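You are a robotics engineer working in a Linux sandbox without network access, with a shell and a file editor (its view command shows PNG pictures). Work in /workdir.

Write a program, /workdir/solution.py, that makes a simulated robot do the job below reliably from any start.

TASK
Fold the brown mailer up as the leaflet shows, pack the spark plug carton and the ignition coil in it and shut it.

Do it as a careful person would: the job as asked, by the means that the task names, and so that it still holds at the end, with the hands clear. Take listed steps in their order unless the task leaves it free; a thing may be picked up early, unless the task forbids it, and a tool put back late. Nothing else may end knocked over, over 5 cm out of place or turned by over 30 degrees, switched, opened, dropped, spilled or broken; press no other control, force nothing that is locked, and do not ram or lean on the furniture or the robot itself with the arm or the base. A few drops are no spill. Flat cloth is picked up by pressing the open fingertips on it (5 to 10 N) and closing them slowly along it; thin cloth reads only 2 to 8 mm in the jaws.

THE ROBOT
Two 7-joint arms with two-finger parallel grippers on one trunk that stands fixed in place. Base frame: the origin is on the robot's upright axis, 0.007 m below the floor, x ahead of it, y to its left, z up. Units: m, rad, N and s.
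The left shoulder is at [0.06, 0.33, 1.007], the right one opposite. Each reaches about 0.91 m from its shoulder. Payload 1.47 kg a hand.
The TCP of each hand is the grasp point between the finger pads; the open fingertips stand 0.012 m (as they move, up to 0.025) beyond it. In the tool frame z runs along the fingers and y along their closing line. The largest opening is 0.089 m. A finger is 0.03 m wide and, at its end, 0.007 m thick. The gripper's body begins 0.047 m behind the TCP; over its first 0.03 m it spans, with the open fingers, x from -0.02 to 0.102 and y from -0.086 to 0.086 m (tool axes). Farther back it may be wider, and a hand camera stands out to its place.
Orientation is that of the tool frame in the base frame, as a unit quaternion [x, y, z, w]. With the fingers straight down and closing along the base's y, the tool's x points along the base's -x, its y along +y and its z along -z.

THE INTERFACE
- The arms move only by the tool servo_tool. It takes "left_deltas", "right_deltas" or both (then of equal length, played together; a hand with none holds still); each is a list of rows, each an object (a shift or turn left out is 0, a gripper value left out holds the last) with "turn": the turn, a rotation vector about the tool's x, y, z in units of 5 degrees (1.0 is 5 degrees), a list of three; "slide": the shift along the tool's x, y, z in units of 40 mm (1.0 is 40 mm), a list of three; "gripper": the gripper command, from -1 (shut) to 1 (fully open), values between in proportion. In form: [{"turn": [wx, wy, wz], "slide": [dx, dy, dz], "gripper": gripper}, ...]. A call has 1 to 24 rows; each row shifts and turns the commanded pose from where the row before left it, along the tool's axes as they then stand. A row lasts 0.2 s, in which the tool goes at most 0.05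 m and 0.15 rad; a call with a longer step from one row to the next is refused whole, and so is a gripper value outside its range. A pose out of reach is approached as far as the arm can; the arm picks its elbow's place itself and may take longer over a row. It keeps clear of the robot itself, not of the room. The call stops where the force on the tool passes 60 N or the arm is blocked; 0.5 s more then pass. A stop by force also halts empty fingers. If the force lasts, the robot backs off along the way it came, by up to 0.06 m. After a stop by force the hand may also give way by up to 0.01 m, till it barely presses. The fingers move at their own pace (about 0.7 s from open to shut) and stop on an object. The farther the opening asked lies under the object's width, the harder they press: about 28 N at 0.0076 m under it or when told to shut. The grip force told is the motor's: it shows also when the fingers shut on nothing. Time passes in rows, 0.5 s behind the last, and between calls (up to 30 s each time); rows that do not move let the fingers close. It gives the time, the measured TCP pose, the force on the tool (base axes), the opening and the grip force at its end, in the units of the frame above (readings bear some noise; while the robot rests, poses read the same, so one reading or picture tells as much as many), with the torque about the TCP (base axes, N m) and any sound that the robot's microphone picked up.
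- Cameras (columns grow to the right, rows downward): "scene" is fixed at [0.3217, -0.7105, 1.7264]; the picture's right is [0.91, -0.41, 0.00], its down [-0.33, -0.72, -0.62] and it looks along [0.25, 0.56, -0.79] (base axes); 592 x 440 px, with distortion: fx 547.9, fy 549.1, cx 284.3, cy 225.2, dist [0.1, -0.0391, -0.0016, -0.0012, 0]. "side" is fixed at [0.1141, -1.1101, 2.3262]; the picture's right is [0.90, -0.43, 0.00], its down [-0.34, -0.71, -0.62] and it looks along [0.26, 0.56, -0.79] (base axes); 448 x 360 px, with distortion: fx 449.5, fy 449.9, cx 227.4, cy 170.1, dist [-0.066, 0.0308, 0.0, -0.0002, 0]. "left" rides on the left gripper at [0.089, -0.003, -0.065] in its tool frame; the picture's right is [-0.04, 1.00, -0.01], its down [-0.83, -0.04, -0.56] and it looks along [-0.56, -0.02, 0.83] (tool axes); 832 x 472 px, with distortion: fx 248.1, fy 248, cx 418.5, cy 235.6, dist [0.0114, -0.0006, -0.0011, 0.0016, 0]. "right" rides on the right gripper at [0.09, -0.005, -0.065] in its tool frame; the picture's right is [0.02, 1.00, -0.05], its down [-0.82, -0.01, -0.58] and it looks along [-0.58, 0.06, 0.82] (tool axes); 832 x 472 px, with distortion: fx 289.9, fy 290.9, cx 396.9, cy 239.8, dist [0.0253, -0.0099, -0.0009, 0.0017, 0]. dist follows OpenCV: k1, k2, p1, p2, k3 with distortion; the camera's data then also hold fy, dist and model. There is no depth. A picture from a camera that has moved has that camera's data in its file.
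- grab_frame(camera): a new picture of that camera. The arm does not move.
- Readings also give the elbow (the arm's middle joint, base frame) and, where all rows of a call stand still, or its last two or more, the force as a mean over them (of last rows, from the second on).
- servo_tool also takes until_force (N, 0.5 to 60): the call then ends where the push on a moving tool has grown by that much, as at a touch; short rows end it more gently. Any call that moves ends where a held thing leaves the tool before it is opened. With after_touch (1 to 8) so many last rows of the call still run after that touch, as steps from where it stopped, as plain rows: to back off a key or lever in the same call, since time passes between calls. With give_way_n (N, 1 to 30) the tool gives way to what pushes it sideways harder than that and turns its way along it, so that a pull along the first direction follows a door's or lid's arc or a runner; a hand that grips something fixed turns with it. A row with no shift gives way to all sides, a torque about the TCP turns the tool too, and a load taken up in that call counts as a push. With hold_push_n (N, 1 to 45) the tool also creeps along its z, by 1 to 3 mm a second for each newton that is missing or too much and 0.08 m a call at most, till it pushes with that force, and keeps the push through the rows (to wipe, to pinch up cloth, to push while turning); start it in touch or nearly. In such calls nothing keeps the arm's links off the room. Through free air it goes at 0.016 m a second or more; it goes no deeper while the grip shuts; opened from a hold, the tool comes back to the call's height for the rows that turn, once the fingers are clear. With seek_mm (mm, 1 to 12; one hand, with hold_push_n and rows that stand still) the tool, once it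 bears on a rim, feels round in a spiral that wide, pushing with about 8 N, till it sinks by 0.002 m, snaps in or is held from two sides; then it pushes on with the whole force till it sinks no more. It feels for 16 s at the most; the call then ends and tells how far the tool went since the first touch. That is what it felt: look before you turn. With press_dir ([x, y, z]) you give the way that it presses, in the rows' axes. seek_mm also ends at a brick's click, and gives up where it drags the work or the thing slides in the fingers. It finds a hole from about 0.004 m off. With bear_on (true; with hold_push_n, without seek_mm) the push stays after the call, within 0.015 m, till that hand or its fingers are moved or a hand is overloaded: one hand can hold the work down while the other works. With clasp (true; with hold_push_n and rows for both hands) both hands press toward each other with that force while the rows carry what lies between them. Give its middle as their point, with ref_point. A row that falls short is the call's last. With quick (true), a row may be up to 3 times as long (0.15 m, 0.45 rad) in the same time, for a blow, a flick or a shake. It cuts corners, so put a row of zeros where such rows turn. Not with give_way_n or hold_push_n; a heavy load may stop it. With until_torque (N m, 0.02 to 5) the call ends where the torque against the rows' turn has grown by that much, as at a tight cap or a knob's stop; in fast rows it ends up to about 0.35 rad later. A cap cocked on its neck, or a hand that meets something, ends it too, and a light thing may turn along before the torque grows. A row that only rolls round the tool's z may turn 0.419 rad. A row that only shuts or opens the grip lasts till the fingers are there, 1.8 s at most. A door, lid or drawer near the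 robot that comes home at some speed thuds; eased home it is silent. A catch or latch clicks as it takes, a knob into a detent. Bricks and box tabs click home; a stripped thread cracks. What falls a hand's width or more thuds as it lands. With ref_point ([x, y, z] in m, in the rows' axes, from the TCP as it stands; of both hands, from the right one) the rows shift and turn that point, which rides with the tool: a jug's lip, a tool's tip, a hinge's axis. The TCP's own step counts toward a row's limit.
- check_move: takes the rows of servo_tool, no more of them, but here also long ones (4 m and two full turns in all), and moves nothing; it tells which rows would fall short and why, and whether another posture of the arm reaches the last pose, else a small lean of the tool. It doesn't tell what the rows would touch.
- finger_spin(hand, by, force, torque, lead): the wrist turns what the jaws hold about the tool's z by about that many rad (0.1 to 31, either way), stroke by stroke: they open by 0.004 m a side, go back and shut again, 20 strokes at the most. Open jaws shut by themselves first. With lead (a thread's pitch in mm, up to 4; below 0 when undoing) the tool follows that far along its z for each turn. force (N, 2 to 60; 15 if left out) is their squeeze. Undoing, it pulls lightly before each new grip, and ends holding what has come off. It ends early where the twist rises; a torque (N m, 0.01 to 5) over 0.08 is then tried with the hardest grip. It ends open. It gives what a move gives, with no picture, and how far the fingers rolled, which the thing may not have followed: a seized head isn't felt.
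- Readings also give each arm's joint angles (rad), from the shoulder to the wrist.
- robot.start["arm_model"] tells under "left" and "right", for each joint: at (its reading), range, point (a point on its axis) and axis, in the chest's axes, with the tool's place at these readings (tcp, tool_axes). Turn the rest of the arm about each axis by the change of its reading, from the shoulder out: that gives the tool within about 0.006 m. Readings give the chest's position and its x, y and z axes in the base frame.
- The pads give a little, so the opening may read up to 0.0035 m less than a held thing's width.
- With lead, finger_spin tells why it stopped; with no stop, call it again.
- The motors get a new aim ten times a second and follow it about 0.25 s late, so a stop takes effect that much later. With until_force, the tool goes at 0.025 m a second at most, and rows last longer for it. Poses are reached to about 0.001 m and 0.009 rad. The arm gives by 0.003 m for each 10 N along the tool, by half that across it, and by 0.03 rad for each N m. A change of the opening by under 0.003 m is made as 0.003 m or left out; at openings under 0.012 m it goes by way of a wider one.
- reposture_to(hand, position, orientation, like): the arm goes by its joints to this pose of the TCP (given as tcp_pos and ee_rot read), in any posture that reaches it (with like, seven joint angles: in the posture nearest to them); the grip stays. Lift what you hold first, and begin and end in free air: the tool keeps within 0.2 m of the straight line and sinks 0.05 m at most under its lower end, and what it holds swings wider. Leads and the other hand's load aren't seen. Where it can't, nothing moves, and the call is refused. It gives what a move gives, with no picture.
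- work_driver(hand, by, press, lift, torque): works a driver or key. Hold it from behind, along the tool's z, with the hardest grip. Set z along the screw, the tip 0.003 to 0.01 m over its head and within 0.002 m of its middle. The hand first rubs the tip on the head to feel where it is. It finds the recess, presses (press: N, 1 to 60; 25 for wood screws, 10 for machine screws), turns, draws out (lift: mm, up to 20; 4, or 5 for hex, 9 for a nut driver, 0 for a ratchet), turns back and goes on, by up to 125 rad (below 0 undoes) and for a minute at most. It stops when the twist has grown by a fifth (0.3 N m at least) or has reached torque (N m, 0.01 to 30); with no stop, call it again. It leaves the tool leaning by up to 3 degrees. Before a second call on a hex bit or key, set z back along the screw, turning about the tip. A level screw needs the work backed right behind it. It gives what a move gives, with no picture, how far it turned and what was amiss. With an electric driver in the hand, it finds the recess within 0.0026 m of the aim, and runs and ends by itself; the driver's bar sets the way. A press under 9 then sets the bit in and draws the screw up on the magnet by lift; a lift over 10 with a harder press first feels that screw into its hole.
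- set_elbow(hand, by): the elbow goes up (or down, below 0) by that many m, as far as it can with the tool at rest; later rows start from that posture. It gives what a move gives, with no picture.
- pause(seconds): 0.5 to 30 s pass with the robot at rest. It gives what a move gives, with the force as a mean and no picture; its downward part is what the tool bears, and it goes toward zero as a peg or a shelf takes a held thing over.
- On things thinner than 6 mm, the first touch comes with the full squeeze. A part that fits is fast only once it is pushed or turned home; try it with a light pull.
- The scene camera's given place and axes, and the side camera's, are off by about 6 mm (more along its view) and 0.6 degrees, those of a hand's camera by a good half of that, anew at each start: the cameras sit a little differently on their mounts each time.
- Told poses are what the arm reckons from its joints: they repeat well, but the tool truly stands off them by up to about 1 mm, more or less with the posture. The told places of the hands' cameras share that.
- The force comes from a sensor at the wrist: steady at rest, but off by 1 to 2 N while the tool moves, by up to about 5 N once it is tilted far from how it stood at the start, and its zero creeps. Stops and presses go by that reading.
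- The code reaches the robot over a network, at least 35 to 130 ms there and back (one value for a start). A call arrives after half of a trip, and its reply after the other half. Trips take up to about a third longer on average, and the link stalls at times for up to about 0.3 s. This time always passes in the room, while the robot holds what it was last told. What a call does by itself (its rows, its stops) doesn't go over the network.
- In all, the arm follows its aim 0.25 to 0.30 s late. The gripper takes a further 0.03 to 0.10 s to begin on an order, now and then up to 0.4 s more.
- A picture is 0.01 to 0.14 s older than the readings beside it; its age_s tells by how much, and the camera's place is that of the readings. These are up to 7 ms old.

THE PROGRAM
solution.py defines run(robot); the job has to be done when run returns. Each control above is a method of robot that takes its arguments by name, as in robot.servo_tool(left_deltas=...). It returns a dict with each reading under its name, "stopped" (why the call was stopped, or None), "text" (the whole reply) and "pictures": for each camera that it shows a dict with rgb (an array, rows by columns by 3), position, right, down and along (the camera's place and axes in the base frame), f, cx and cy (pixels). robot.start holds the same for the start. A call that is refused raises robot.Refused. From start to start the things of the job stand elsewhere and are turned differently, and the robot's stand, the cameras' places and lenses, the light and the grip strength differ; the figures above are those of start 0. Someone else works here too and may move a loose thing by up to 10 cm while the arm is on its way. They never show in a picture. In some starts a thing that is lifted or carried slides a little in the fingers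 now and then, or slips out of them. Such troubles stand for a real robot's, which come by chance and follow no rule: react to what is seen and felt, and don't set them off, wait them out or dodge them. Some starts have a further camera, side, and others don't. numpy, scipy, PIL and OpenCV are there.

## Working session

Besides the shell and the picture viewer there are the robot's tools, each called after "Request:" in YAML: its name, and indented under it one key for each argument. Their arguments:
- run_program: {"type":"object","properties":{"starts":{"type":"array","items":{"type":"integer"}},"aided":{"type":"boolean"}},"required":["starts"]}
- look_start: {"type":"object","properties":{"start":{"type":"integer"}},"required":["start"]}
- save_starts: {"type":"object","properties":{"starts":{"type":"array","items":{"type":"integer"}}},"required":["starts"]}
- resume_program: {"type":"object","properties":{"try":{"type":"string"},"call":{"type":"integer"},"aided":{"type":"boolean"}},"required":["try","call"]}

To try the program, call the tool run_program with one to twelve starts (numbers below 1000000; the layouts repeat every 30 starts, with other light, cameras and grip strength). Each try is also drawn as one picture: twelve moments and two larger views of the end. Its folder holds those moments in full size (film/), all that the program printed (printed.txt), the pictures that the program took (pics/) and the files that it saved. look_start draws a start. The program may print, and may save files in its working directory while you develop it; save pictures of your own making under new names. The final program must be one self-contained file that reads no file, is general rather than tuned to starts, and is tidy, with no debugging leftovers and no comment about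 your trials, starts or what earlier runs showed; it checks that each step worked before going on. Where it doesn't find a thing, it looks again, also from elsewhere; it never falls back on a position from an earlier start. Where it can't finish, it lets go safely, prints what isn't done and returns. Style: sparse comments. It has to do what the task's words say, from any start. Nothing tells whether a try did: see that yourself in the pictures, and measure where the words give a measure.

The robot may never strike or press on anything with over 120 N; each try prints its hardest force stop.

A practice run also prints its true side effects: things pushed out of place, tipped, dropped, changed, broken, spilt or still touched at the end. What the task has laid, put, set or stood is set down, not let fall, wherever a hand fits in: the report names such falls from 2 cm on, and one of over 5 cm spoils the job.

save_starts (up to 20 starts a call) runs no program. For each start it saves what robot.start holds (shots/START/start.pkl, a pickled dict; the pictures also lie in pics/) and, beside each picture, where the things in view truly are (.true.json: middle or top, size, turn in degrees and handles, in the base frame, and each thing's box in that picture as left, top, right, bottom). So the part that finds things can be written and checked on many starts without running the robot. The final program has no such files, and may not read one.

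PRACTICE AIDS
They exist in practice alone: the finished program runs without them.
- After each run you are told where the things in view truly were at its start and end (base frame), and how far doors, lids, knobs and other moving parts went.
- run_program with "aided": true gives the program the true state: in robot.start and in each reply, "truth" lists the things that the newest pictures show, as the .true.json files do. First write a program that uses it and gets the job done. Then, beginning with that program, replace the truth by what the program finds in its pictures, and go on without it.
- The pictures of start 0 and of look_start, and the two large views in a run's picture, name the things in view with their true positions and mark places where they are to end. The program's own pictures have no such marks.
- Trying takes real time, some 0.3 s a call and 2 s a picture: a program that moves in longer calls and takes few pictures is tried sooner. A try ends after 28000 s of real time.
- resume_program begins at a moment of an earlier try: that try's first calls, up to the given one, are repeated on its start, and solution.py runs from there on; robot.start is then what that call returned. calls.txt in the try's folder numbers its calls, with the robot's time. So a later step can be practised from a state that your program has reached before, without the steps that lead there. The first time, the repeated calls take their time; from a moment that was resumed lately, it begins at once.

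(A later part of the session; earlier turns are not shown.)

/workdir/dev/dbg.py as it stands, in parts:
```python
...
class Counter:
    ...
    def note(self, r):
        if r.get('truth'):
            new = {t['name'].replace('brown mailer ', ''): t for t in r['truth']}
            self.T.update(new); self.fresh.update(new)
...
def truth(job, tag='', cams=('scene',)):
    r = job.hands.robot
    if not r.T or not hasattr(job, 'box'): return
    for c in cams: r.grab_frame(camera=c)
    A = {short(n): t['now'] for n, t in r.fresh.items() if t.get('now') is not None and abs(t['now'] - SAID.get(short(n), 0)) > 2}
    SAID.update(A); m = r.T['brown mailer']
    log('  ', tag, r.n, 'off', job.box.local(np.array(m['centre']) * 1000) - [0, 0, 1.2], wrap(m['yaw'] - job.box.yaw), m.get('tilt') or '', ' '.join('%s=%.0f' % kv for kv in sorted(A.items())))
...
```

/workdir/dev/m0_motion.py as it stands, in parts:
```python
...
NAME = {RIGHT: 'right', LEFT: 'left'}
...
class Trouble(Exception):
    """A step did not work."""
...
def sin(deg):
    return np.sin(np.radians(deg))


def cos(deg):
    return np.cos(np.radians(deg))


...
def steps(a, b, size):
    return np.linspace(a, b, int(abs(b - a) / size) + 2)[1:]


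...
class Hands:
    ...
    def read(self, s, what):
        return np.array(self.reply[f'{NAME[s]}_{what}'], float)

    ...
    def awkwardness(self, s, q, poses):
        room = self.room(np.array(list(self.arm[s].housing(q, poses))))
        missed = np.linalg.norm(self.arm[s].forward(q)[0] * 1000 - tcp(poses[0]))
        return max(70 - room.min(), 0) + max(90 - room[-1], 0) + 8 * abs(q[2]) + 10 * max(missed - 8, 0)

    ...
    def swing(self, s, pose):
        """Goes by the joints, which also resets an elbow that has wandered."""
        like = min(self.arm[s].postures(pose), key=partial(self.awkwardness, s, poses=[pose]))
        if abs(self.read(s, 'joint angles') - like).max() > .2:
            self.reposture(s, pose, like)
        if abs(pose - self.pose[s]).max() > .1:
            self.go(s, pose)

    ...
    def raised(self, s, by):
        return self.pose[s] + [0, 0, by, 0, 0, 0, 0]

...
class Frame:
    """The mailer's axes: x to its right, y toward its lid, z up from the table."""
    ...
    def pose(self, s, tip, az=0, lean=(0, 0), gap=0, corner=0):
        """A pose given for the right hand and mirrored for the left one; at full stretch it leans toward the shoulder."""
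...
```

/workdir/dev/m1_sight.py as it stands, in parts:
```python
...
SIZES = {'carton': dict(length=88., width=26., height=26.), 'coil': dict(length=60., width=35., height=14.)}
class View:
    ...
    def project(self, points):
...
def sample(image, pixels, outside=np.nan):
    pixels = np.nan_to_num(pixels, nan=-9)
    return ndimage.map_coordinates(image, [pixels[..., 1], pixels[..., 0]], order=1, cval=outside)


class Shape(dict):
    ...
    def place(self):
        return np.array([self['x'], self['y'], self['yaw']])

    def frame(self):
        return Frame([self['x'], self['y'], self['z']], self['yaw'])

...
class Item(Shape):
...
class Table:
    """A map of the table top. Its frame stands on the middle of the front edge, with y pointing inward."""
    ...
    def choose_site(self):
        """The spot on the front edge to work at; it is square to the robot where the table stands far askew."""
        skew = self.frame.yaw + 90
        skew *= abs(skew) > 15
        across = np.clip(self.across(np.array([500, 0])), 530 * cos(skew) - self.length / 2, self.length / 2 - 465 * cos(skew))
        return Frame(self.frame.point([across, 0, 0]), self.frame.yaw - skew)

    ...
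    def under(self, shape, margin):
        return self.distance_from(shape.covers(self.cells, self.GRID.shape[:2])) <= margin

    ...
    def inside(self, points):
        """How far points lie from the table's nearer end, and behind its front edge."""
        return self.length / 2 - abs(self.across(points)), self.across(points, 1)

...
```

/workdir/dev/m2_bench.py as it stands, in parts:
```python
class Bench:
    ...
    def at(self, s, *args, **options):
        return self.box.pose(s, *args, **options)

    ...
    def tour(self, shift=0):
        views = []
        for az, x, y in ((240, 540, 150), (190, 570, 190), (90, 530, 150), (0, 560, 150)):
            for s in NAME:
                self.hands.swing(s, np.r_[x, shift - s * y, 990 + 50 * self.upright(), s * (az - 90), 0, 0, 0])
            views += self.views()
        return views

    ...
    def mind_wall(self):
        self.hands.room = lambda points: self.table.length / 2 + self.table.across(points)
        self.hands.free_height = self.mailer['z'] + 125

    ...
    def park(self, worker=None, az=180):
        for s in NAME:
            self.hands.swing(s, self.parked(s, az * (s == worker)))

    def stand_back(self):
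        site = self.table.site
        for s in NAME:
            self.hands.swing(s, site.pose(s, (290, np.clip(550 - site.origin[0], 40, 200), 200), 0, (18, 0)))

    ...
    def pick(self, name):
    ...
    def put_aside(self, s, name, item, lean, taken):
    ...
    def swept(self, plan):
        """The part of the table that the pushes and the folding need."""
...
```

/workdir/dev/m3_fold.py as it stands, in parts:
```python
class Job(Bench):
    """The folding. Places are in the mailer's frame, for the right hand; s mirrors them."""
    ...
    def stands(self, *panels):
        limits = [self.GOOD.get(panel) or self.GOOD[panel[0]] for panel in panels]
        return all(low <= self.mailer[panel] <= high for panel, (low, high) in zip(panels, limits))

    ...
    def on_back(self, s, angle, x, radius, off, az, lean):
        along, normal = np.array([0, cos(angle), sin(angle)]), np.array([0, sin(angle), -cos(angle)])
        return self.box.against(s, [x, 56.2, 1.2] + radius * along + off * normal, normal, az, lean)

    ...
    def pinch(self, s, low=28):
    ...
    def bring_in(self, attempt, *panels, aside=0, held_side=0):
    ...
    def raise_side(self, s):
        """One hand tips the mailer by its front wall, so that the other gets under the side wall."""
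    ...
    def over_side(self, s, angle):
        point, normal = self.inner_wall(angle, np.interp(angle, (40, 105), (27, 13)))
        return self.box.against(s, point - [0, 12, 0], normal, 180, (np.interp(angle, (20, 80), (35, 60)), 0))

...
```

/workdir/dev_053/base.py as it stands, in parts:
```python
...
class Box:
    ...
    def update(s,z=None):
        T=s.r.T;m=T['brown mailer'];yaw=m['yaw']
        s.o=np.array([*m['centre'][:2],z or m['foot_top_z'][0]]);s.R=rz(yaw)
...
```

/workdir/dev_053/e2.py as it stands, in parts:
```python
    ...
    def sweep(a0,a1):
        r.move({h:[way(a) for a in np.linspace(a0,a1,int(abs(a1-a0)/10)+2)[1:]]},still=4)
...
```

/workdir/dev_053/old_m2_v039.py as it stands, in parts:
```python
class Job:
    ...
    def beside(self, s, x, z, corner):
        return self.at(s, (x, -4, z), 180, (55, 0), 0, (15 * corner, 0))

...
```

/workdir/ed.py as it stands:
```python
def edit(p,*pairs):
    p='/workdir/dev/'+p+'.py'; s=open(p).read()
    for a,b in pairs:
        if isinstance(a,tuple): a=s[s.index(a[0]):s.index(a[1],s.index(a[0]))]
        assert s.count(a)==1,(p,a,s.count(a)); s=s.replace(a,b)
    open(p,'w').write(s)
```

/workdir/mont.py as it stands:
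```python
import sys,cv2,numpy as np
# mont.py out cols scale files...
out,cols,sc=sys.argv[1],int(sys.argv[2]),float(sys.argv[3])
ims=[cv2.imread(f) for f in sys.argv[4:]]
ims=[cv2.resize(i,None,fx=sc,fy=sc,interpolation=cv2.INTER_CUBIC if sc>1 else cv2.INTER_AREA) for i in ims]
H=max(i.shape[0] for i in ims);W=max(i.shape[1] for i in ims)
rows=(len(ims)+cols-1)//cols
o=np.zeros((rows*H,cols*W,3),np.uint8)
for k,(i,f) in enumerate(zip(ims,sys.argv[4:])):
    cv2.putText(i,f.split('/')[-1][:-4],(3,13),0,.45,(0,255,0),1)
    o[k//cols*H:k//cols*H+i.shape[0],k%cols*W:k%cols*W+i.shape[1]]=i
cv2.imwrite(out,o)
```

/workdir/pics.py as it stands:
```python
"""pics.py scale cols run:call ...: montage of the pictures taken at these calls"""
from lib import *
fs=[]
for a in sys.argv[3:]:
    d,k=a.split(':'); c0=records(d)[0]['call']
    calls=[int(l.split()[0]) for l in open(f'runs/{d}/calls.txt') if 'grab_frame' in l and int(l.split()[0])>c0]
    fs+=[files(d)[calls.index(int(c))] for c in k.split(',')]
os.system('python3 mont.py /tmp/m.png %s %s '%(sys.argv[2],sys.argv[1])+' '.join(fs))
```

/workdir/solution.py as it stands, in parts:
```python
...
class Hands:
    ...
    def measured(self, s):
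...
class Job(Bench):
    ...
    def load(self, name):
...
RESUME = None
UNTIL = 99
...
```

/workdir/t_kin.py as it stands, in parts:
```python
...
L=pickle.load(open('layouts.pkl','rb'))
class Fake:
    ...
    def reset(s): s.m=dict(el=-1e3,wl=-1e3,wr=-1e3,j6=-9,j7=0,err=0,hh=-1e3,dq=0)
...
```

View /tmp/m.png

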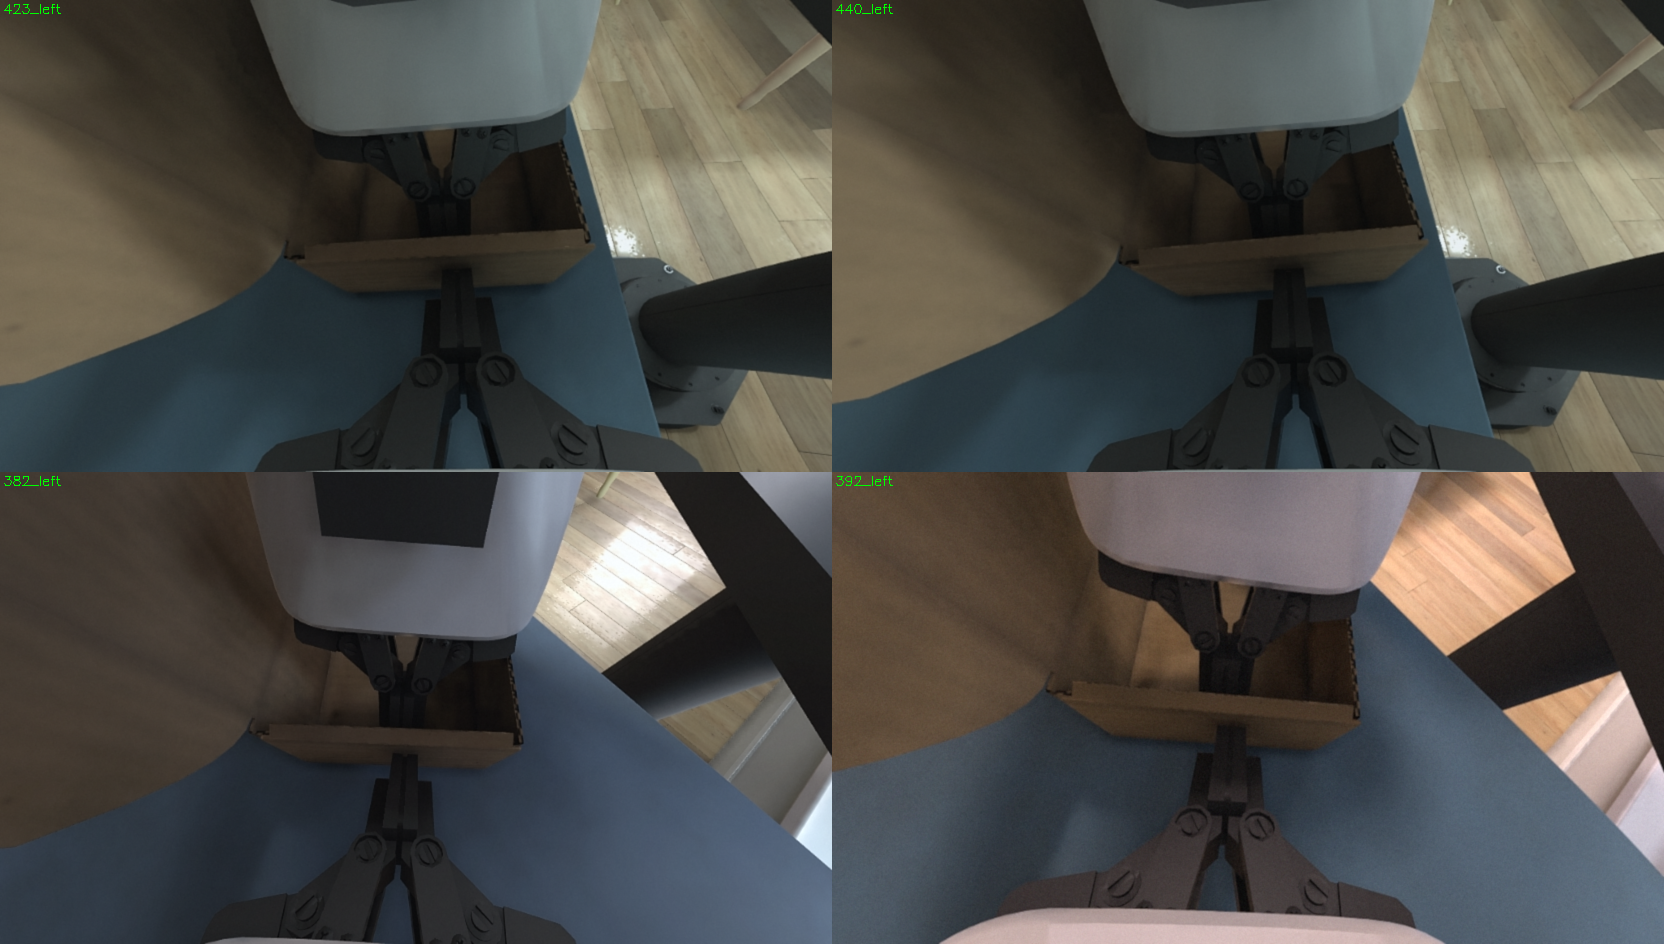

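```bash
cd /workdir && grep -n -B6 -A12 -m1 "blocked" runs/054_start23/log.txt | cut -c1-330; c=$(grep -m1 FAILED runs/054_start23/log.txt | awk '{print $2}'); awk -v a=$((c-8)) -v b=$((c+12)) '$1>=a && $1<=b && $3=="l"' runs/054_start23/trace.txt | cut -c1-170; cat t_kin.py
```

```text
3-table 744.5 seen 742.7
4-STAGE 1 crease the back wall call 32 t 54.5
5-   look 1 432/0 36 off [-0.1, 0.4, 0.9] 0.0  
6-plan [(np.int64(-1), [-125, 179], [519.0, 210.0, -87.0])] 2
7-item coil [842.1, 66.4, 743.9, 173.9, 64.3, 37.3, 15.2] 208 6 -1 (-30, 0)
8-grip 41.9 45.5 17.9
9:  ! 84.9 ['the left forearm leant on something, up to 29 N', 'stopped in row 23 (left hand): the arm was blocked (forearm on something outside); the commanded pose is now the measured one']
10-FAILED 53 a move was stopped: stopped in row 23 (left hand): the arm was blocked (forearm on something outside); the commanded pose is now the measured one
11-   failed 54 off [-0.1, 0.4, 0.9] 0.0  
12-  ! 88.0 ['the left forearm leant on something, up to 15 N']
13-  ! 93.0 ['the left forearm leant on something, up to 18 N', 'stopped in row 4 (left hand): the arm was blocked; the commanded pose is now the measured one']
14-RETREAT a move was stopped: stopped in row 4 (left hand): the arm was blocked; the commanded pose is now the measured one
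15-STAGE 1' crease the back wall call 59 t 93.0
16-  ! 96.4 ['the left forearm leant on something, up to 7 N']
17-   look 0 414/0 63 off [-0.2, 0.4, 0.9] 0.0  
18-   look 0 414/0 83 off [0.2, 0.4, 0.9] -0.0  
19-plan [(np.int64(-1), [-125, 179], [519.0, 210.0, -87.0])] 2
20-item coil [544.0, 462.9, 743.9, 142.2, 62.1, 41.6, 15.0] 42 5 -1 (10, 0)
21-grip 43.1 45.5 18.3
45 70.9 l tip 356.2 150.5 46.4 | err -0.3 -0.4 0.4 0 -0 -0 | F -0.3 -0.1 0.4 | w 77.9 | q 0.3 1.2 0.0 0.9 -0.2 0.6 0.4 | el 0.23  
46 72.8 l tip 356.7 150.4 13.7 | err 0.3 -0.5 -0.3 0 -0 -0 | F -0.2 0.1 -0.1 | w 77.9 | q 0.3 1.2 0.0 0.8 -0.2 0.6 0.4 | el 0.23  
47 74.1 l tip 356.4 150.9 14.5 | err 0.0 0.0 0.5 0 0 -0 | F 0.2 0.1 -0.3 | w 54.8 | q 0.3 1.2 0.0 0.9 -0.2 0.6 0.4 | el 0.23  
48 75.1 l tip 356.6 151.2 13.8 | err 0.1 0.3 -0.2 0 0 -0 | F -0.4 0.1 -0.5 | w 50.8 | q 0.3 1.2 0.0 0.9 -0.2 0.6 0.4 | el 0.23  
49 76.2 l tip 356.7 151.4 13.5 | err 0.3 0.5 -0.5 0 0 -0 | F -0.1 0.2 -0.2 | w 47.9 | q 0.3 1.2 0.0 0.9 -0.2 0.6 0.4 | el 0.23  
50 77.2 l tip 356.4 151.2 13.3 | err -0.1 0.3 -0.7 0 0 -0 | F 0.0 0.4 -1.1 | w 45.5 | q 0.3 1.2 0.0 0.9 -0.2 0.6 0.4 | el 0.23  
51 78.5 l tip 356.3 151.4 14.1 | err -0.2 0.5 0.1 0 0 -0 | F 0.2 0.5 -0.2 | w 45.5 | q 0.3 1.2 0.0 0.9 -0.2 0.6 0.4 | el 0.23  
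52 79.8 l tip 356.4 150.6 49.5 | err 0.0 -0.3 -0.5 0 0 -0 | F -0.2 0.3 -1.9 | w 45.5 | q 0.3 1.1 0.0 0.9 -0.2 0.6 0.4 | el 0.23  
53 84.9 l tip -137.8 125.6 50.6 | err 73.8 0.6 0.6 4 -1 -2 | F -0.3 0.2 -1.2 | w 45.5 | q -1.6 0.6 1.1 2.4 -0.2 0.3 -1.1 | el 0.51 STOP 
55 88.0 l tip -138.6 126.5 13.6 | err -0.8 0.9 7.6 0 -0 -0 | F -0.5 0.5 -1.2 | w 45.5 | q -1.5 0.7 1.0 2.4 -0.2 0.2 -1.1 | el 0.52 STOP 
56 89.1 l tip -138.6 126.5 13.2 | err -0.8 0.9 7.2 0 0 0 | F -0.4 0.0 -0.4 | w 45.5 | q -1.5 0.7 1.0 2.4 -0.2 0.2 -1.1 | el 0.52 STOP 
57 90.2 l tip -138.5 126.7 13.1 | err -0.7 1.0 7.1 0 0 0 | F -0.1 0.3 0.2 | w 45.5 | q -1.5 0.7 1.0 2.4 -0.2 0.2 -1.1 | el 0.52 STOP 
58 91.5 l tip -139.1 126.4 13.0 | err -0.6 -0.3 -0.1 0 -0 -0 | F -0.1 -0.1 0.8 | w 55.1 | q -1.5 0.7 1.0 2.4 -0.2 0.2 -1.1 | el 0.53  
59 93.0 l tip -137.1 125.8 74.4 | err 1.4 -0.8 -13.7 0 0 -0 | F 0.0 0.4 0.3 | w 55.1 | q -1.6 0.6 1.2 2.4 -0.1 0.4 -1.1 | el 0.50 STOP 
60 96.4 l tip -93.2 102.0 200.0 | err -0.1 0.4 -0.0 0 0 0 | F -0.3 0.2 0.1 | w 55.1 | q -0.4 0.2 0.0 1.9 0.3 1.2 1.1 | el 0.36  R
61 98.1 l tip -93.8 101.6 200.3 | err -0.6 -0.1 0.3 0 0 0 | F 0.2 0.1 -0.2 | w 0.0 | q -0.4 0.2 0.0 1.8 0.3 1.2 1.1 | el 0.36  
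65 109.0 l tip 118.5 -53.5 246.2 | err 0.3 -0.6 0.1 0 0 0 | F -0.2 0.3 0.2 | w 0.0 | q 0.2 0.1 0.1 1.8 -0.0 1.3 -2.2 | el 0.30  R
import sys,pickle,numpy as np
src=''.join(open(f'/workdir/dev/{f}.py').read() for f in ('m0_motion','m1_sight','m1b_push','m2_bench','m3_fold')).replace('raise Trouble(','(')
exec(src)
def log(*a):pass
trace=truth=log
L=pickle.load(open('layouts.pkl','rb'))
class Fake:
    Refused=ZeroDivisionError
    def __init__(s,n):
        s.start=s.r={k:v for k,v in pickle.load(open(f'shots/{n}/start.pkl','rb')).items() if k!='pictures'}
        s.arm={h:Arm(s.r['arm_model'][NAME[h]],s.r['chest position']) for h in NAME}
        s.q={h:np.array(s.r[NAME[h]+'_joint angles']) for h in NAME}
        s.cmd={h:list(s.arm[h].forward(s.q[h])[:2]) for h in NAME}
        s.F=Frame(*L[n]['table'][:2]); s.reset(); s.r.update(stopped=None,text='heard: click, click'); s.pts={}; s.t=0
        for h in NAME: s.note(h)
    def reset(s): s.m=dict(el=-1e3,wl=-1e3,wr=-1e3,j6=-9,j7=0,err=0,hh=-1e3,dq=0)
    def note(s,h,err=0,dq=0,j6=True):
        p,R,pts,ax=s.arm[h].forward(s.q[h]); n=NAME[h]; m=s.m
        s.r[n+'_tcp_pos']=p; s.r[n+'_ee_rot']=Rotation.from_matrix(R).as_quat(); s.r[n+'_joint angles']=s.q[h].copy(); s.r[n+'_elbow']=pts[3]
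        up=lambda k,v: m.__setitem__(k,max(m[k],v))
        body=np.vstack([pts[5]*1000,p*1000+np.array([[0,0,-271],[0,0,-180],[0,0,-110],[89,0,-75]])@R.T]); rad=np.array([70,50,45,50,25])
        s.pts[h]=body
        if len(s.pts)==2: up('hh',-(np.linalg.norm(s.pts[1][:,None]-s.pts[-1],axis=-1)-rad-rad[:,None]).min())
        if h==LEFT: e=s.F.local(pts[3]*1000+80*ax[3]); up('el',-e[0]+45-25*(e[1]<-220))
        up('wl' if h==LEFT else 'wr',(h*s.F.local(body)[:,0]+rad).max())
        if j6: up('j6',-abs(s.q[h][5]))
        up('j7',abs(s.q[h][6])); up('err',err); up('dq',dq)
    def solve(s,h,q,fix=False):
        goal,Rg=s.cmd[h]
        for _ in range(12):
            p,tool,pts,ax=s.arm[h].forward(q)
            e=np.r_[goal-p,.3*cv2.Rodrigues(Rg@tool.T)[0].ravel()]
            if np.linalg.norm(e)<2e-4: break
            J=np.vstack([np.cross(ax,p-pts).T,.3*ax.T])
            q=np.clip(q+J.T@np.linalg.solve(J@J.T+1e-4*np.eye(6),e),*s.arm[h].range.T)
        return q,np.linalg.norm(e)*1000
    def servo_tool(s,left_deltas=None,right_deltas=None,**o):
        D={h:d for h,d in ((LEFT,left_deltas),(RIGHT,right_deltas)) if d}
        for i in range(max(map(len,D.values()))):
            s.t+=.2
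            for h,d in D.items():
                p,R=s.cmd[h]; s.cmd[h]=[p+R@np.array(d[i]['slide'])*.04,R@turn(np.array(d[i]['turn'])*5)]
                if 'gripper' in d[i]: s.r[NAME[h]+'_width']=(d[i]['gripper']+1)*.0444
                q0=s.q[h]; s.q[h],e=s.solve(h,q0); s.note(h,e,abs(s.q[h]-q0).max())
        if VERB: 
            for h in D: print('   ',NAME[h][0],np.round(s.q[h],2),np.round(s.F.local(s.cmd[h][0]*1000)),round(s.m['el']))
        s.t+=.6; return s.r
    def reposture_to(s,hand,position,orientation,like):
        h=RIGHT if hand=='right' else LEFT; s.cmd[h]=[np.array(position),Rotation.from_quat(orientation).as_matrix()]
        q,e=s.solve(h,np.array(like))
        for s.q[h] in np.linspace(s.q[h],q,6)[1:]: s.note(h,e,0,False)
        if VERB: print('  R',NAME[h][0],np.round(s.q[h],2),round(s.m['el']))
        s.t+=3; return s.r
    def pause(s,seconds): s.t+=seconds; return s.r
VERB=False
Job.is_shut=lambda s:True; Job.holds=lambda s,n:s.packed.update({n:1}) or True; Job.look=lambda s,*a:0; Job.expect=lambda s,*a:s.inspect(); Job.place_blank=lambda s:s.stand_back(); Job.views=lambda s:[]
Item.fit=lambda *a,**k:0; Item.agreement=lambda *a:(99,0)
def run(n,only=None,verb=None):
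    global VERB
    f=Fake(n); j=Job(f); T=L[n]['T']; st=L[n]['table']
    t=j.table=Table.__new__(Table); t.frame=Frame(*st[:2]); t.length,t.depth=st[2:]; t.site=t.choose_site(); t.room=np.float32(np.maximum(450-t.inside(t.GRID)[1],0))
    j.mailer.update(zip(('x','y','yaw'),j.work_place(True)),z=st[0][2]); j.box=j.mailer.frame()
    j.items={k:Item(x=v['centre'][0]*1000,y=v['centre'][1]*1000,z=st[0][2],yaw=v['yaw'],**SIZES[k]) for k in SIZES for nm,v in T.items() if nm.endswith(k)}
    out={}
    for k,(name,stage) in enumerate(j.stages()):
        f.reset(); VERB=k==verb
        if k==0: j.tour(); j.mind_wall()
        elif 'pack' in name and name.split()[-1] not in j.items: continue
        else: stage(0)
        for key,v in f.m.items(): out.setdefault(key,{})[k]=v
    lim=dict(el=485,wl=497,wr=750,j6=1,j7=2.95,err=1,hh=-5,dq=.85)
    print(n,'t%d'%f.t,' | '.join(key+' '+' '.join(('%d:%.0f' if abs(v)>4 else '%d:%.2f')%(k,v) for k,v in out[key].items() if v>lim[key]) for key in lim if max(out[key].values())>lim[key]),flush=True)
if __name__=='__main__':
    import os
    if os.environ.get('X'): exec(os.environ['X'])
    for a in sys.argv[1:]:
        run(int(a.split(':')[0]),verb=int(a.split(':')[1]) if ':' in a else None)
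```

```bash
cd /workdir
cat > t_aside.py <<'E'
import sys,os
args=sys.argv[1:]; sys.argv=sys.argv[:1]
exec(open('t_kin.py').read())
def go(n,name,dx=(0,0,0)):
    f=Fake(n); j=Job(f); T=L[n]['T']; st=L[n]['table']
    t=j.table=Table.__new__(Table); t.frame=Frame(*st[:2]); t.length,t.depth=st[2:]; t.site=t.choose_site(); t.room=np.float32(np.maximum(450-t.inside(t.GRID)[1],0))
    m=T['brown mailer']; j.mailer.update(x=m['centre'][0]*1000,y=m['centre'][1]*1000,yaw=m['yaw'],z=st[0][2]); j.box=j.mailer.frame()
    j.items={k:Item(x=v['centre'][0]*1000+dx[0],y=v['centre'][1]*1000+dx[1],z=st[0][2],yaw=v['yaw']+dx[2],**SIZES[k]) for k in SIZES for nm,v in T.items() if nm.endswith(k)}
    if name not in j.items: return
    j.tour(); j.mind_wall(); j.stand_back(); f.reset()
    taken=j.swept([])|t.under(j.mailer,0); p0=j.items[name].place()
    s,item,lean=j.pick(name); j.hands.pose[s][6]=40; j.put_aside(s,name,item,lean,taken)
    lim=dict(el=480,wl=497,wr=750,j7=2.95,err=1,hh=-5,dq=.85)
    bad={k:round(float(v),2) for k,v in f.m.items() if k in lim and v>lim[k]}
    if bad: print(n,name,np.round(p0),s,lean,'->',np.round(item.place()),bad,flush=True)
for n in map(int,args or range(30)):
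    for name in SIZES:
        for yaw in (0,60,120): go(n,name,(0,0,yaw))
E
(timeout 550 python3 t_aside.py $(seq 0 14) > /tmp/a1.txt 2>&1 &) ; timeout 550 python3 t_aside.py $(seq 15 29) > /tmp/a2.txt 2>&1; sleep 5; cat /tmp/a1.txt /tmp/a2.txt; grep -h -A1 "look.* l=[6-9][0-9]" runs/05[0134]_*/log.txt | grep "measure l " | awk '{printf "%s ", $3}'
```

```text
0 carton [578. 230. 205.] -1 (10, 0) -> [543. 293. 225.] {'el': 481.45}
3 carton [648. 195. -43.] -1 (10, 0) -> [534. 311. 315.] {'el': 496.19}
3 carton [648. 195.  17.] -1 (10, 0) -> [534. 311.  15.] {'el': 500.77}
3 carton [648. 195.  77.] -1 (10, 0) -> [534. 311.  75.] {'el': 502.64}
4 carton [755.  26. 129.] -1 (-20, 0) -> [630. 200. 225.] {'el': 558.46}
4 carton [755.  26. 249.] -1 (10, 12) -> [630. 200.  75.] {'el': 493.72}
5 coil [708. 154.  76.] -1 (10, 0) -> [618. 263.  75.] {'el': 497.02}
5 coil [708. 154. 136.] -1 (0, 0) -> [618. 263. 315.] {'el': 484.98}
5 coil [708. 154. 196.] -1 (0, 0) -> [618. 263.  15.] {'el': 484.98}
15 carton [612. 180.  10.] -1 (10, 0) -> [609. 263.  15.] {'el': 482.79}
20 carton [802. 123. -82.] -1 (10, 12) -> [606. 254.  75.] {'el': 528.91}
23 coil [841.  71. 174.] -1 (-30, 0) -> [549. 545. 315.] {'el': 535.35}
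23 coil [841.  71. 234.] -1 (10, -12) -> [549. 545. 300.] {'el': 621.47, 'wl': 1019.57, 'j7': 3.05, 'err': 1525.45, 'dq': 6.11}
29 coil [588. 223.   3.] -1 (10, 0) -> [585. 305.   0.] {'el': 483.62}
92/91 90/91 90/91 92/91 94/91 94/91 90/91 
```

```bash
cd /workdir && awk '/STAGE 13 /,/STAGE 13\x27\x27 /' runs/054_start53/log.txt | cut -c1-150 | tail -16; cat t_lid.py; c=$(grep "FAILED.*stay shut" runs/054_start53/log.txt | awk '{print $2}'); python3 pics.py .8 2 054_start53:$((c-1)),$c
```

```text
   failed 573 off [-0.2, 0.2, -0.2] 0.7  
  ! 947.1 ['hardest press of base, trunk or arm so far: 77 N']
  ! 948.3 ['hardest press of base, trunk or arm so far: 77 N']
STAGE 13' shut the lid call 575 t 948.3
   look 1 337/0 577 off [-0.2, 0.0, -0.2] 0.5  bw=91 l=91 tf=88
   measure l 94/91
  ! 950.5 ['hardest press of base, trunk or arm so far: 77 N']
  ! 951.8 ['hardest press of base, trunk or arm so far: 77 N']
  ! 953.2 ['hardest press of base, trunk or arm so far: 77 N']
   look 1 543/0 582 off [-0.4, 0.1, -0.2] 0.6  
   measure l 92
FAILED 582 the lid stands ajar
   failed 583 off [-0.4, 0.1, -0.2] 0.6  
  ! 956.2 ['hardest press of base, trunk or arm so far: 77 N']
  ! 957.5 ['hardest press of base, trunk or arm so far: 77 N']
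STAGE 13'' shut the lid call 585 t 957.5
from lib import *
for d in sorted(os.listdir('runs')):
    if d[:3] not in sys.argv[1:]: continue
    R=[r for r in records(d) if r['kind']=='look' and 'lid' in r.get('panels',())]
    for r in R[:1]:
        V=views_at(d,r); box=mailer_of(r['after']).frame()
        over = lambda s: box.point([(-80 * s, y, 75) for y in range(-30, 51, 4)])
        print(d,[round(float(np.nanmean(sample(view.bare, view.project(over(s))))),2) for s, view in zip(NAME, V)],end='; ')
```

View /tmp/m.png

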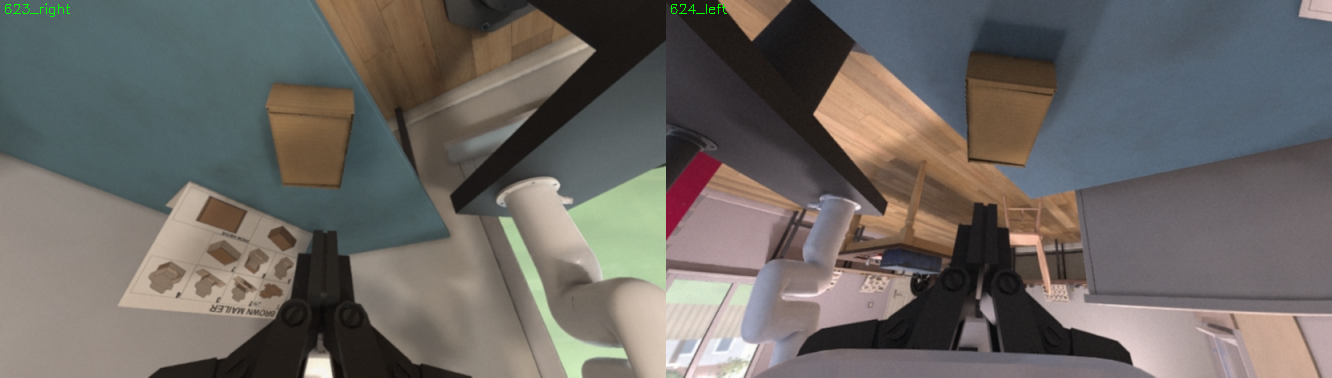

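```bash
cd /workdir && awk '/STAGE 2 /,/STAGE 4 /' runs/054_start119/log.txt | cut -c1-150; f() { awk -v a=$2 -v b=$3 '$1>=a && $1<=b' runs/$1/trace.txt | sed 's/| w [^|]*//; s/| el [^ ]*//' | cut -c1-170; }; f 054_start119 274 290; python3 t_lid.py 050 054; python3 pics.py .8 2 054_start119:289,290
```

```text
STAGE 2 fold the front wall call 187 t 264.4
   look 1 119/0 192 off [-0.6, 5.2, 23.4] -0.0 24 
   look 2 38/0 197 off [-1.5, 0.3, 0.4] -0.0  
   front over 202 off [-1.5, 1.3, 0.4] -0.0  fw=154 lfe=-52 rfe=-52
   look 2 498/13 210 off [-0.1, 5.3, 22.4] -0.1 23 fw=92 lfe=-28 rfe=-28
   measure fw 90/92
STAGE 3 fold the back wall call 210 t 314.1
   look 2 153/0 215 off [-1.4, 5.2, 22.4] -0.2 23 
   look 2 67/0 220 off [-1.9, 1.1, 0.4] -0.5  
   b92 224 off [-1.9, -0.9, 0.4] -1.5  bw=81 l=12
   look 7 148/6 229 off [2.0, -0.3, 0.4] 0.2  bw=35 l=1
   look 2 83/6 234 off [0.9, -0.1, 0.4] -0.1  
   b120 237 off [0.9, -0.1, 0.4] -0.1  l=8
   back over 241 off [0.9, -0.1, 0.4] -0.1  bw=152 l=1 lbe=-39 rbe=-39
   look 2 309/4 252 off [-0.5, 0.1, 0.4] 0.3  lbe=-18 rbe=-18
   measure bw 91
STAGE 4 fold the right ears call 252 t 389.2
274 418.1 l tip -171.9 -3.9 13.1 | err -0.6 0.1 0.2 0 -0 -0 | F -0.2 -0.1 -0.3 | q 0.9 0.5 -0.6 2.1 0.8 0.7 1.4   
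275 419.9 l tip -171.3 -3.8 5.5 | err 0.0 0.2 10.6 0 -0 -0 | F -0.5 -0.6 1.4 | q 0.9 0.5 -0.6 2.1 0.8 0.7 1.4  STOP 
276 421.6 l tip -171.4 -4.2 4.9 | err -0.1 -0.4 -0.6 -0 -0 0 | F 0.4 -4.6 26.3 | q 0.9 0.5 -0.6 2.1 0.8 0.7 1.4   
279 426.1 r tip 127.0 64.3 24.3 | err 0.6 0.3 -0.2 -0 -0 0 | F -4.1 2.8 -0.6 | q -0.3 0.8 0.2 1.7 0.9 1.1 -2.3   
280 429.6 r tip 66.9 27.2 25.6 | err 0.3 0.2 0.1 -0 -0 0 | F -2.7 1.2 -0.7 | q -0.2 0.5 0.4 2.1 1.5 0.6 -2.4   
282 436.2 r tip 128.6 0.5 78.1 | err 0.2 0.5 0.6 0 0 -0 | F -4.3 2.1 -1.0 | q -0.3 0.5 0.3 2.0 1.0 1.1 -2.4   
285 439.2 r tip 126.5 -63.3 24.8 | err 0.1 0.7 0.3 -0 0 -0 | F -4.6 2.0 -0.8 | q -0.4 0.5 0.3 2.2 1.1 1.0 -2.6   
286 442.4 r tip 68.9 -29.7 25.3 | err 1.7 0.9 -0.2 -0 -0 0 | F -2.2 3.0 -0.6 | q -0.2 0.5 0.3 2.1 1.1 0.8 -2.4   
288 448.9 r tip 128.6 1.2 78.1 | err 0.2 1.2 0.5 0 -0 0 | F -4.4 2.3 -0.9 | q -0.3 0.5 0.3 2.0 1.0 1.1 -2.4   
050_start30 [1.0, 1.0]; 050_start31 [0.14, 0.17]; 050_start34 [1.0, 1.0]; 050_start40 [1.0, 1.0]; 050_start51 [1.0, 1.0]; 050_start52 [1.0, 1.0]; 050_start58 [1.0, 1.0]; 054_start116 [1.0, nan]; 054_start117 [1.0, 1.0]; 054_start53 [1.0, 0.5]; 054_start98 [1.0, 1.0]; /workdir/t_lid.py:8: RuntimeWarning: Mean of empty slice
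  print(d,[round(float(np.nanmean(sample(view.bare, view.project(over(s))))),2) for s, view in zip(NAME, V)],end='; ')
```

View /tmp/m.png

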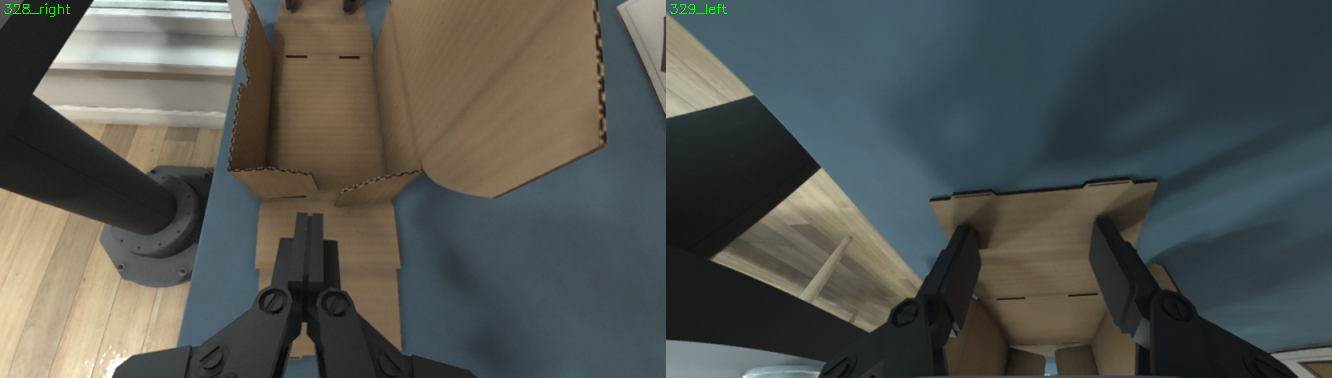

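```bash
cd /workdir && cp -r dev dev_054 && python3 - <<'E'
from ed import edit
edit('m3_fold',
("""        x, lean = np.interp(angle, (22, 70, 98, 120), (68, 58, 58, 42)), np.interp(angle, (22, 70), (-14, 0))
""","""        x, lean = np.interp(angle, (22, 70, 105, 120), (68, 58, 58, 42)), np.interp(angle, (22, 70, 92, 105), (-14, 0, 0, 18))
"""),
("""        hands.go(s, self.on_back(s, 135, 42, 150, 2, 180, (35, 0)),""","""        if np.linalg.norm(hands.read(s, 'wrist_force')) > 8.5:
            raise Trouble('the tuck flap has caught on the finger')
        hands.go(s, self.on_back(s, 135, 42, 150, 2, 180, (35, 8)),"""),
("""        truth(self, 'side up', ('scene', NAME[s]))  #DBG
""","""        truth(self, 'side up', ('scene', NAME[s]))  #DBG
        hands.go(s, *[self.over_side(s, a) for a in steps(20, 115, 10)], speed=80)

    def raise_side_again(self, s):
        \"\"\"Stands up a side wall that is rolled over already, but has sprung open.\"\"\"
        behind = lambda angle, radius: self.at(s, (89.5 + radius * cos(angle), -12, 1.2 + radius * sin(angle)), 180,
                                               (np.interp(angle, (50, 90), (55, 25)), 0), 0, -6)
        low = self.mailer['outer', s] - 12
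        self.hands.go(s, behind(low, 130), behind(low, 58))
        self.hands.go(s, *[behind(a, 58) for a in steps(low, 91, 8)], self.at(s, (76, -12, 54), 180, (25, 0), 0, -15),
                      self.over_side(s, 115), speed=50)
        truth(self, 'side up', ('scene', NAME[s]))  #DBG
"""),
("""        hands.go(s, *[self.over_side(s, a) for a in steps(20, 115, 10)], speed=80)
        hands.go(-s, *[self.on_front_wall""","""        hands.go(-s, *[self.on_front_wall"""),
(("""        hands.go(s, beside(85, 62, -1), beside(112, 58, -1)""","""        hands.go(-s, inside(75, 25)"""),
"""        hands.go(s, beside(85, 62, -1), beside(112, 58, -1), speed=100)
        hands.clicks = 0
        for extra in (0, 3, 6):
            hands.go(s, beside(97, 46, 1), beside(91, 44, 1), speed=100)
            if not extra:
                hands.go(-s, *[sweep(a) for a in steps(112, 160, 10)], speed=50)
            hands.go(-s, inside(76, 22), inside(84, 27), inside(92 + extra, 29), speed=25, settle=2)
            hands.go(-s, inside(83.5, 26), inside(83.5, 26), inside(83.5, 14.5), speed=25, settle=2)
            truth(self, 'dragged', (NAME[s],))  #DBG
            hands.go(s, beside(96, 46, 1), beside(112, 58, -1))
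            if hands.clicks < 2:
                hands.go(s, beside(95, 64, -1), beside(86, 64, -1))
                hands.go(s, beside(88, 38, -1), speed=12, until_force=14 + 2 * extra)
                truth(self, 'pressed', (NAME[s],))  #DBG
                hands.go(s, beside(85, 66, -1), beside(112, 60, -1))
            if hands.clicks >= 2:
                break
"""),
("""        self.bring_in(attempt)
        self.park(s)
        self.pinch(-s)
        self.raise_side(s)
""","""        self.bring_in(attempt, ('outer', s))
        if self.stands(('outer', s)):
            return
        self.park(s)
        self.pinch(-s)
        if self.mailer['outer', s] < 25:
            self.raise_side(s)
        else:
            self.raise_side_again(s)
"""),
("""Just over a shut lid, each camera sees the table""","""Just over a shut lid, a camera sees the table"""),
("""        return np.nanmean([sample(view.bare, view.project(over(s))) for s, view in zip(NAME, self.seen)]) > .85
""","""        return any(np.mean(sample(view.bare, view.project(over(s))) > .5) > .85 for s, view in zip(NAME, self.seen))
"""))
edit('m2_bench',
("""        hands.go(s, pose, pose - [0, 0, 24, 0, 0, 0, 0], speed=120)
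""","""        if hands.awkwardness(s, hands.read(s, 'joint angles'), np.linspace(hands.pose[s], pose, 15)) > 30:
            hands.go(s, hands.raised(s, 60), speed=120)
            hands.swing(s, pose + [0, 0, 60, 0, 0, 0, 0])
        hands.go(s, pose, pose - [0, 0, 24, 0, 0, 0, 0], speed=120)
"""))
E
cat ed.py; sed -n '/def lock_side/,/def holds/p' dev/m3_fold.py | head -12; (timeout 550 python3 t_aside.py 0 3 4 5 > /tmp/a1.txt 2>&1 &) ; timeout 550 python3 t_aside.py 15 20 23 29 > /tmp/a2.txt 2>&1; sleep 5; cat /tmp/a1.txt /tmp/a2.txt; cat dev/x_all.py dev/x_len.py dev/x_exp.py
```

```text
def edit(p,*pairs):
    p='/workdir/dev/'+p+'.py'; s=open(p).read()
    for a,b in pairs:
        if isinstance(a,tuple): a=s[s.index(a[0]):s.index(a[1],s.index(a[0]))]
        assert s.count(a)==1,(p,a,s.count(a)); s=s.replace(a,b)
    open(p,'w').write(s)
    def lock_side(self, s):
        """One hand backs the outer wall while the other sweeps the inner wall down until its tabs click."""
        hands = self.hands
        inside = lambda x, z: self.at(-s, (-x, 0, z), 0, (28, 0), 0, -15)
        sweep = lambda angle: inside(*self.inner_wall(angle, 33)[0][::2])
        beside = lambda x, z, corner: self.at(s, (x, -4, z), 180, (55, 0), 0, 15 * corner)
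        hands.go(-s, *[self.on_front_wall(-s, z, 30) for z in (28, 28, 80)], inside(20, 95), inside(48, 80), sweep(112))
        hands.go(s, beside(85, 62, -1), beside(112, 58, -1), speed=100)
        hands.clicks = 0
        for extra in (0, 3, 6):
            hands.go(s, beside(97, 46, 1), beside(91, 44, 1), speed=100)
            if not extra:
0 carton [578. 230. 205.] -1 (10, 0) -> [543. 293. 225.] {'el': 481.45}
3 carton [648. 195. -43.] -1 (10, 0) -> [534. 311. 315.] {'el': 496.19}
3 carton [648. 195.  17.] -1 (10, 0) -> [534. 311.  15.] {'el': 499.99}
3 carton [648. 195.  77.] -1 (10, 0) -> [534. 311.  75.] {'el': 501.4}
5 coil [708. 154. 136.] -1 (0, 0) -> [618. 263. 315.] {'el': 484.98}
5 coil [708. 154. 196.] -1 (0, 0) -> [618. 263.  15.] {'el': 484.98}
15 carton [612. 180.  10.] -1 (10, 0) -> [609. 263.  15.] {'el': 482.79}
23 coil [841.  71. 234.] -1 (10, -12) -> [549. 545. 300.] {'el': 621.47, 'wl': 1019.57, 'j7': 3.05, 'err': 1525.45, 'dq': 6.11}
29 coil [588. 223.   3.] -1 (10, 0) -> [585. 305.   0.] {'el': 483.62}
LENIENT = False
LENIENT = True
def run(robot):
    RESUME['call'] = 177
    self = job = Job(robot); hands = job.hands; s = RIGHT
    self.mailer.update(x=317.2, y=1., yaw=-89.4); self.box = self.mailer.frame(); hands.pose[s] = self.under_tuck(s, 120)
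    W = [hands.pose[s], self.on_back(s, 135, 50, 150, 2, 180, (35, 0)), self.on_back(s, 135, 40, 100, 1, 90, (5, 5)), self.on_back(s, 135, 40, 45, 1, 90, (0, 5))]
    for a, b in zip(W, W[1:]):
        for t in (.25, .5, .75, 1):
            hands.go(s, a + (b - a) * t); truth(self, 't%.2f' % t, ('scene',))
```

```bash
cd /workdir && sed -i 's/^for n in map(int,args or range(30)):/if ":" in args[0]:\n    for a in args: n,name,yaw=a.split(":"); VERB=False; sb=Job.mind_wall; Job.mind_wall=lambda s,sb=sb:(sb(s),globals().update(VERB=True)); go(int(n),name,(0,0,int(yaw)))\n    sys.exit()\nfor n in map(int,args or range(30)):/' t_aside.py && python3 t_aside.py 3:carton:60 23:coil:60 | uniq | cut -c1-130
```

```text
  R r [-0.14  0.2   0.    1.81  0.33  1.22  1.22] 490
  R l [-0.29 -0.03  0.3   2.11  0.37  1.06  1.49] 490
  R l [ 0.19  0.65 -0.    1.22  0.08  1.42  0.47] 500
    l [ 0.19  0.65 -0.    1.26  0.08  1.39  0.47] [-200.  258.  171.] 500
    l [0.19 0.65 0.   1.28 0.08 1.36 0.47] [-200.  258.  161.] 500
    l [0.19 0.74 0.   1.39 0.09 1.17 0.45] [-200.  258.   76.] 500
    l [0.19 0.76 0.   1.39 0.09 1.15 0.45] [-200.  259.   63.] 500
    l [0.19 0.81 0.   1.4  0.09 1.08 0.44] [-200.  259.   31.] 500
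    l [0.19 0.81 0.   1.4  0.09 1.09 0.44] [-200.  260.   34.] 500
    l [0.19 0.75 0.   1.38 0.09 1.16 0.45] [-200.  260.   70.] 500
    l [ 0.19  0.69 -0.    1.32  0.08  1.29  0.46] [-200.  260.  130.] 500
  R l [ 0.57  0.31 -0.6   1.97  0.24  1.1   0.11] 500
    l [ 0.53  0.47 -0.54  2.02  0.36  0.91  0.02] [-326.  156.   45.] 500
    l [ 0.51  0.5  -0.53  2.02  0.38  0.88  0.01] [-326.  156.   31.] 500
    l [ 0.51  0.51 -0.52  2.03  0.39  0.88  0.01] [-326.  156.   29.] 500
    l [ 0.56  0.36 -0.59  1.99  0.28  1.04  0.08] [-326.  156.  104.] 500
    l [ 0.6   0.22 -0.63  1.86  0.17  1.29  0.16] [-326.  156.  204.] 500
  R l [-0.29 -0.02  0.3   2.11  0.37  1.05  1.49] 500
    l [-0.29 -0.03  0.3   2.11  0.37  1.06  1.49] [-274.  137.  223.] 500
3 carton [648. 195.  17.] -1 (10, 0) -> [534. 311.  15.] {'el': 499.99}
  R r [0.18 0.1  0.   1.95 0.36 1.06 1.58] 418
  R l [-0.31  0.16  0.    1.85  0.32  1.25  1.14] 418
  R l [ 0.37  0.95 -0.06  0.8  -0.06  1.13 -1.84] 336
    l [ 0.53  0.08  0.04  1.19  0.19  1.63 -1.76] [455. 264. 189.] 399
    l [ 3.05  2.06  3.05  3.16  3.05 -1.66 -3.05] [529. 701. -58.] 538
  R l [-3.05 -1.86 -0.06  3.16  0.02  2.22 -2.84] 538
    l [-2.87 -1.66  3.05 -0.02  3.05 -1.24  1.2 ] [403. 232.  85.] 592
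    l [ 3.05  2.06  3.05  3.16  3.05 -1.43 -3.05] [603. 289. 173.] 621
    l [ 3.05 -2.02  2.48 -0.05  3.05 -1.62  0.64] [ 492. -180. -430.] 621
    l [ 3.05 -2.02  2.49 -0.05  3.05 -1.63  0.64] [ 492. -182. -425.] 621
    l [ 3.05 -2.02  2.49 -0.05  3.05 -1.63  0.63] [ 492. -182. -425.] 621
    l [ 3.05 -2.02  2.49 -0.05  3.05 -1.63  0.63] [ 492. -183. -424.] 621
    l [ 3.05 -2.02  2.5  -0.05  3.05 -1.63  0.63] [ 492. -183. -424.] 621
    l [ 3.05 -2.02  2.5  -0.05  3.05 -1.63  0.63] [ 492. -183. -423.] 621
    l [ 3.05 -2.02  2.5  -0.05  3.05 -1.63  0.63] [ 491. -183. -423.] 621
    l [ 3.05 -2.02  2.5  -0.05  3.05 -1.64  0.63] [ 491. -183. -423.] 621
    l [ 3.05 -2.02  2.55 -0.05  3.05 -1.63  0.57] [ 500. -173. -389.] 621
    l [ 3.05 -2.02  3.05  0.5   3.05 -0.66  1.52] [ 572. -211. -410.] 621
    l [ 3.05 -2.02  3.05  0.47  3.05 -0.68  1.65] [ 574. -215. -423.] 621
    l [ 3.05 -2.02  3.05  0.61  3.05 -0.52  1.46] [ 566. -218. -444.] 621
    l [ 3.05 -2.02  3.05  0.32  3.05 -0.66  1.36] [ 566. -218. -446.] 621
    l [ 3.05 -2.02  3.05  0.35  3.05 -0.83  1.37] [ 572. -198. -374.] 621
    l [ 3.05 -2.02  3.05 -0.04  3.05 -1.16  1.25] [ 562. -166. -280.] 621
  R l [-0.31  0.16  0.    1.85  0.32  1.24  1.14] 621
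    l [-0.31  0.16  0.    1.85  0.32  1.25  1.14] [-49. 231. 223.] 621
23 coil [841.  71. 234.] -1 (10, -12) -> [549. 545. 300.] {'el': 621.47, 'wl': 1019.57, 'j7': 3.05, 'err': 1525.45, 'dq': 6.11}
```

```bash
cd /workdir && cat > mk.py <<'E'
"""mk.py main [until] [run:stage[:attempt] ...]: builds a development solution.py"""
import sys,pickle,py_compile,glob
main=sys.argv[1]; until=int(sys.argv[2]) if len(sys.argv)>2 else 99; res=[]
def records(d):
    f=open(d+'/looks.pkl','rb')
    while True:
        try: yield pickle.load(f)
        except EOFError: return
for a in sys.argv[3:]:
    d,k,n=(a+':0').split(':')[:3]
    r=[r for r in records('runs/'+d) if r['kind']=='stage' and r['k']==int(k)][int(n)]
    res.append({k:r[k] for k in ('call','k','after')}); print('resume',d,'call',r['call'])
s=''.join(open(f'dev/{f}.py').read() for f in ('m0_motion','m1_sight','m1b_push','m2_bench','m3_fold','m4_run','dbg'))
open('solution.py','w').write(s+f'RESUMES = {res!r}\nRESUME = {{}}\nUNTIL = {until}\n'+open(f'dev/{main}.py').read()); py_compile.compile('solution.py',doraise=True)
E
python3 - <<'E'
from ed import edit
edit('dbg',
("""def init(self, robot):
""","""def init(self, robot):
    if RESUMES: h = Hands(robot); RESUME.update(min(RESUMES, key=lambda r: abs(np.array(r['after']['hands'])[:, :3] - [h.measured(s)[:3] for s in NAME]).sum()))
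"""),
("""<= k < UNTIL]""","""<= k < (UNTIL if UNTIL > 0 else RESUME['k'] - UNTIL)]"""),
("""'force on the tool changed' not in l and""","""'force on the tool changed' not in l and 'hardest press' not in l and"""))
E
python3 t_kin.py 0 3 23 26 28 29 && python3 mk.py x_all -1 054_start116:3 054_start119:6 054_start119:6:1 054_start23:6
```

```text
0 t638 el 0:492
3 t639 el 8:500
23 t677 
26 t602 
28 t618 
29 t608 
resume 054_start116 call 193
resume 054_start119 call 359
resume 054_start119 call 410
resume 054_start23 call 303
```

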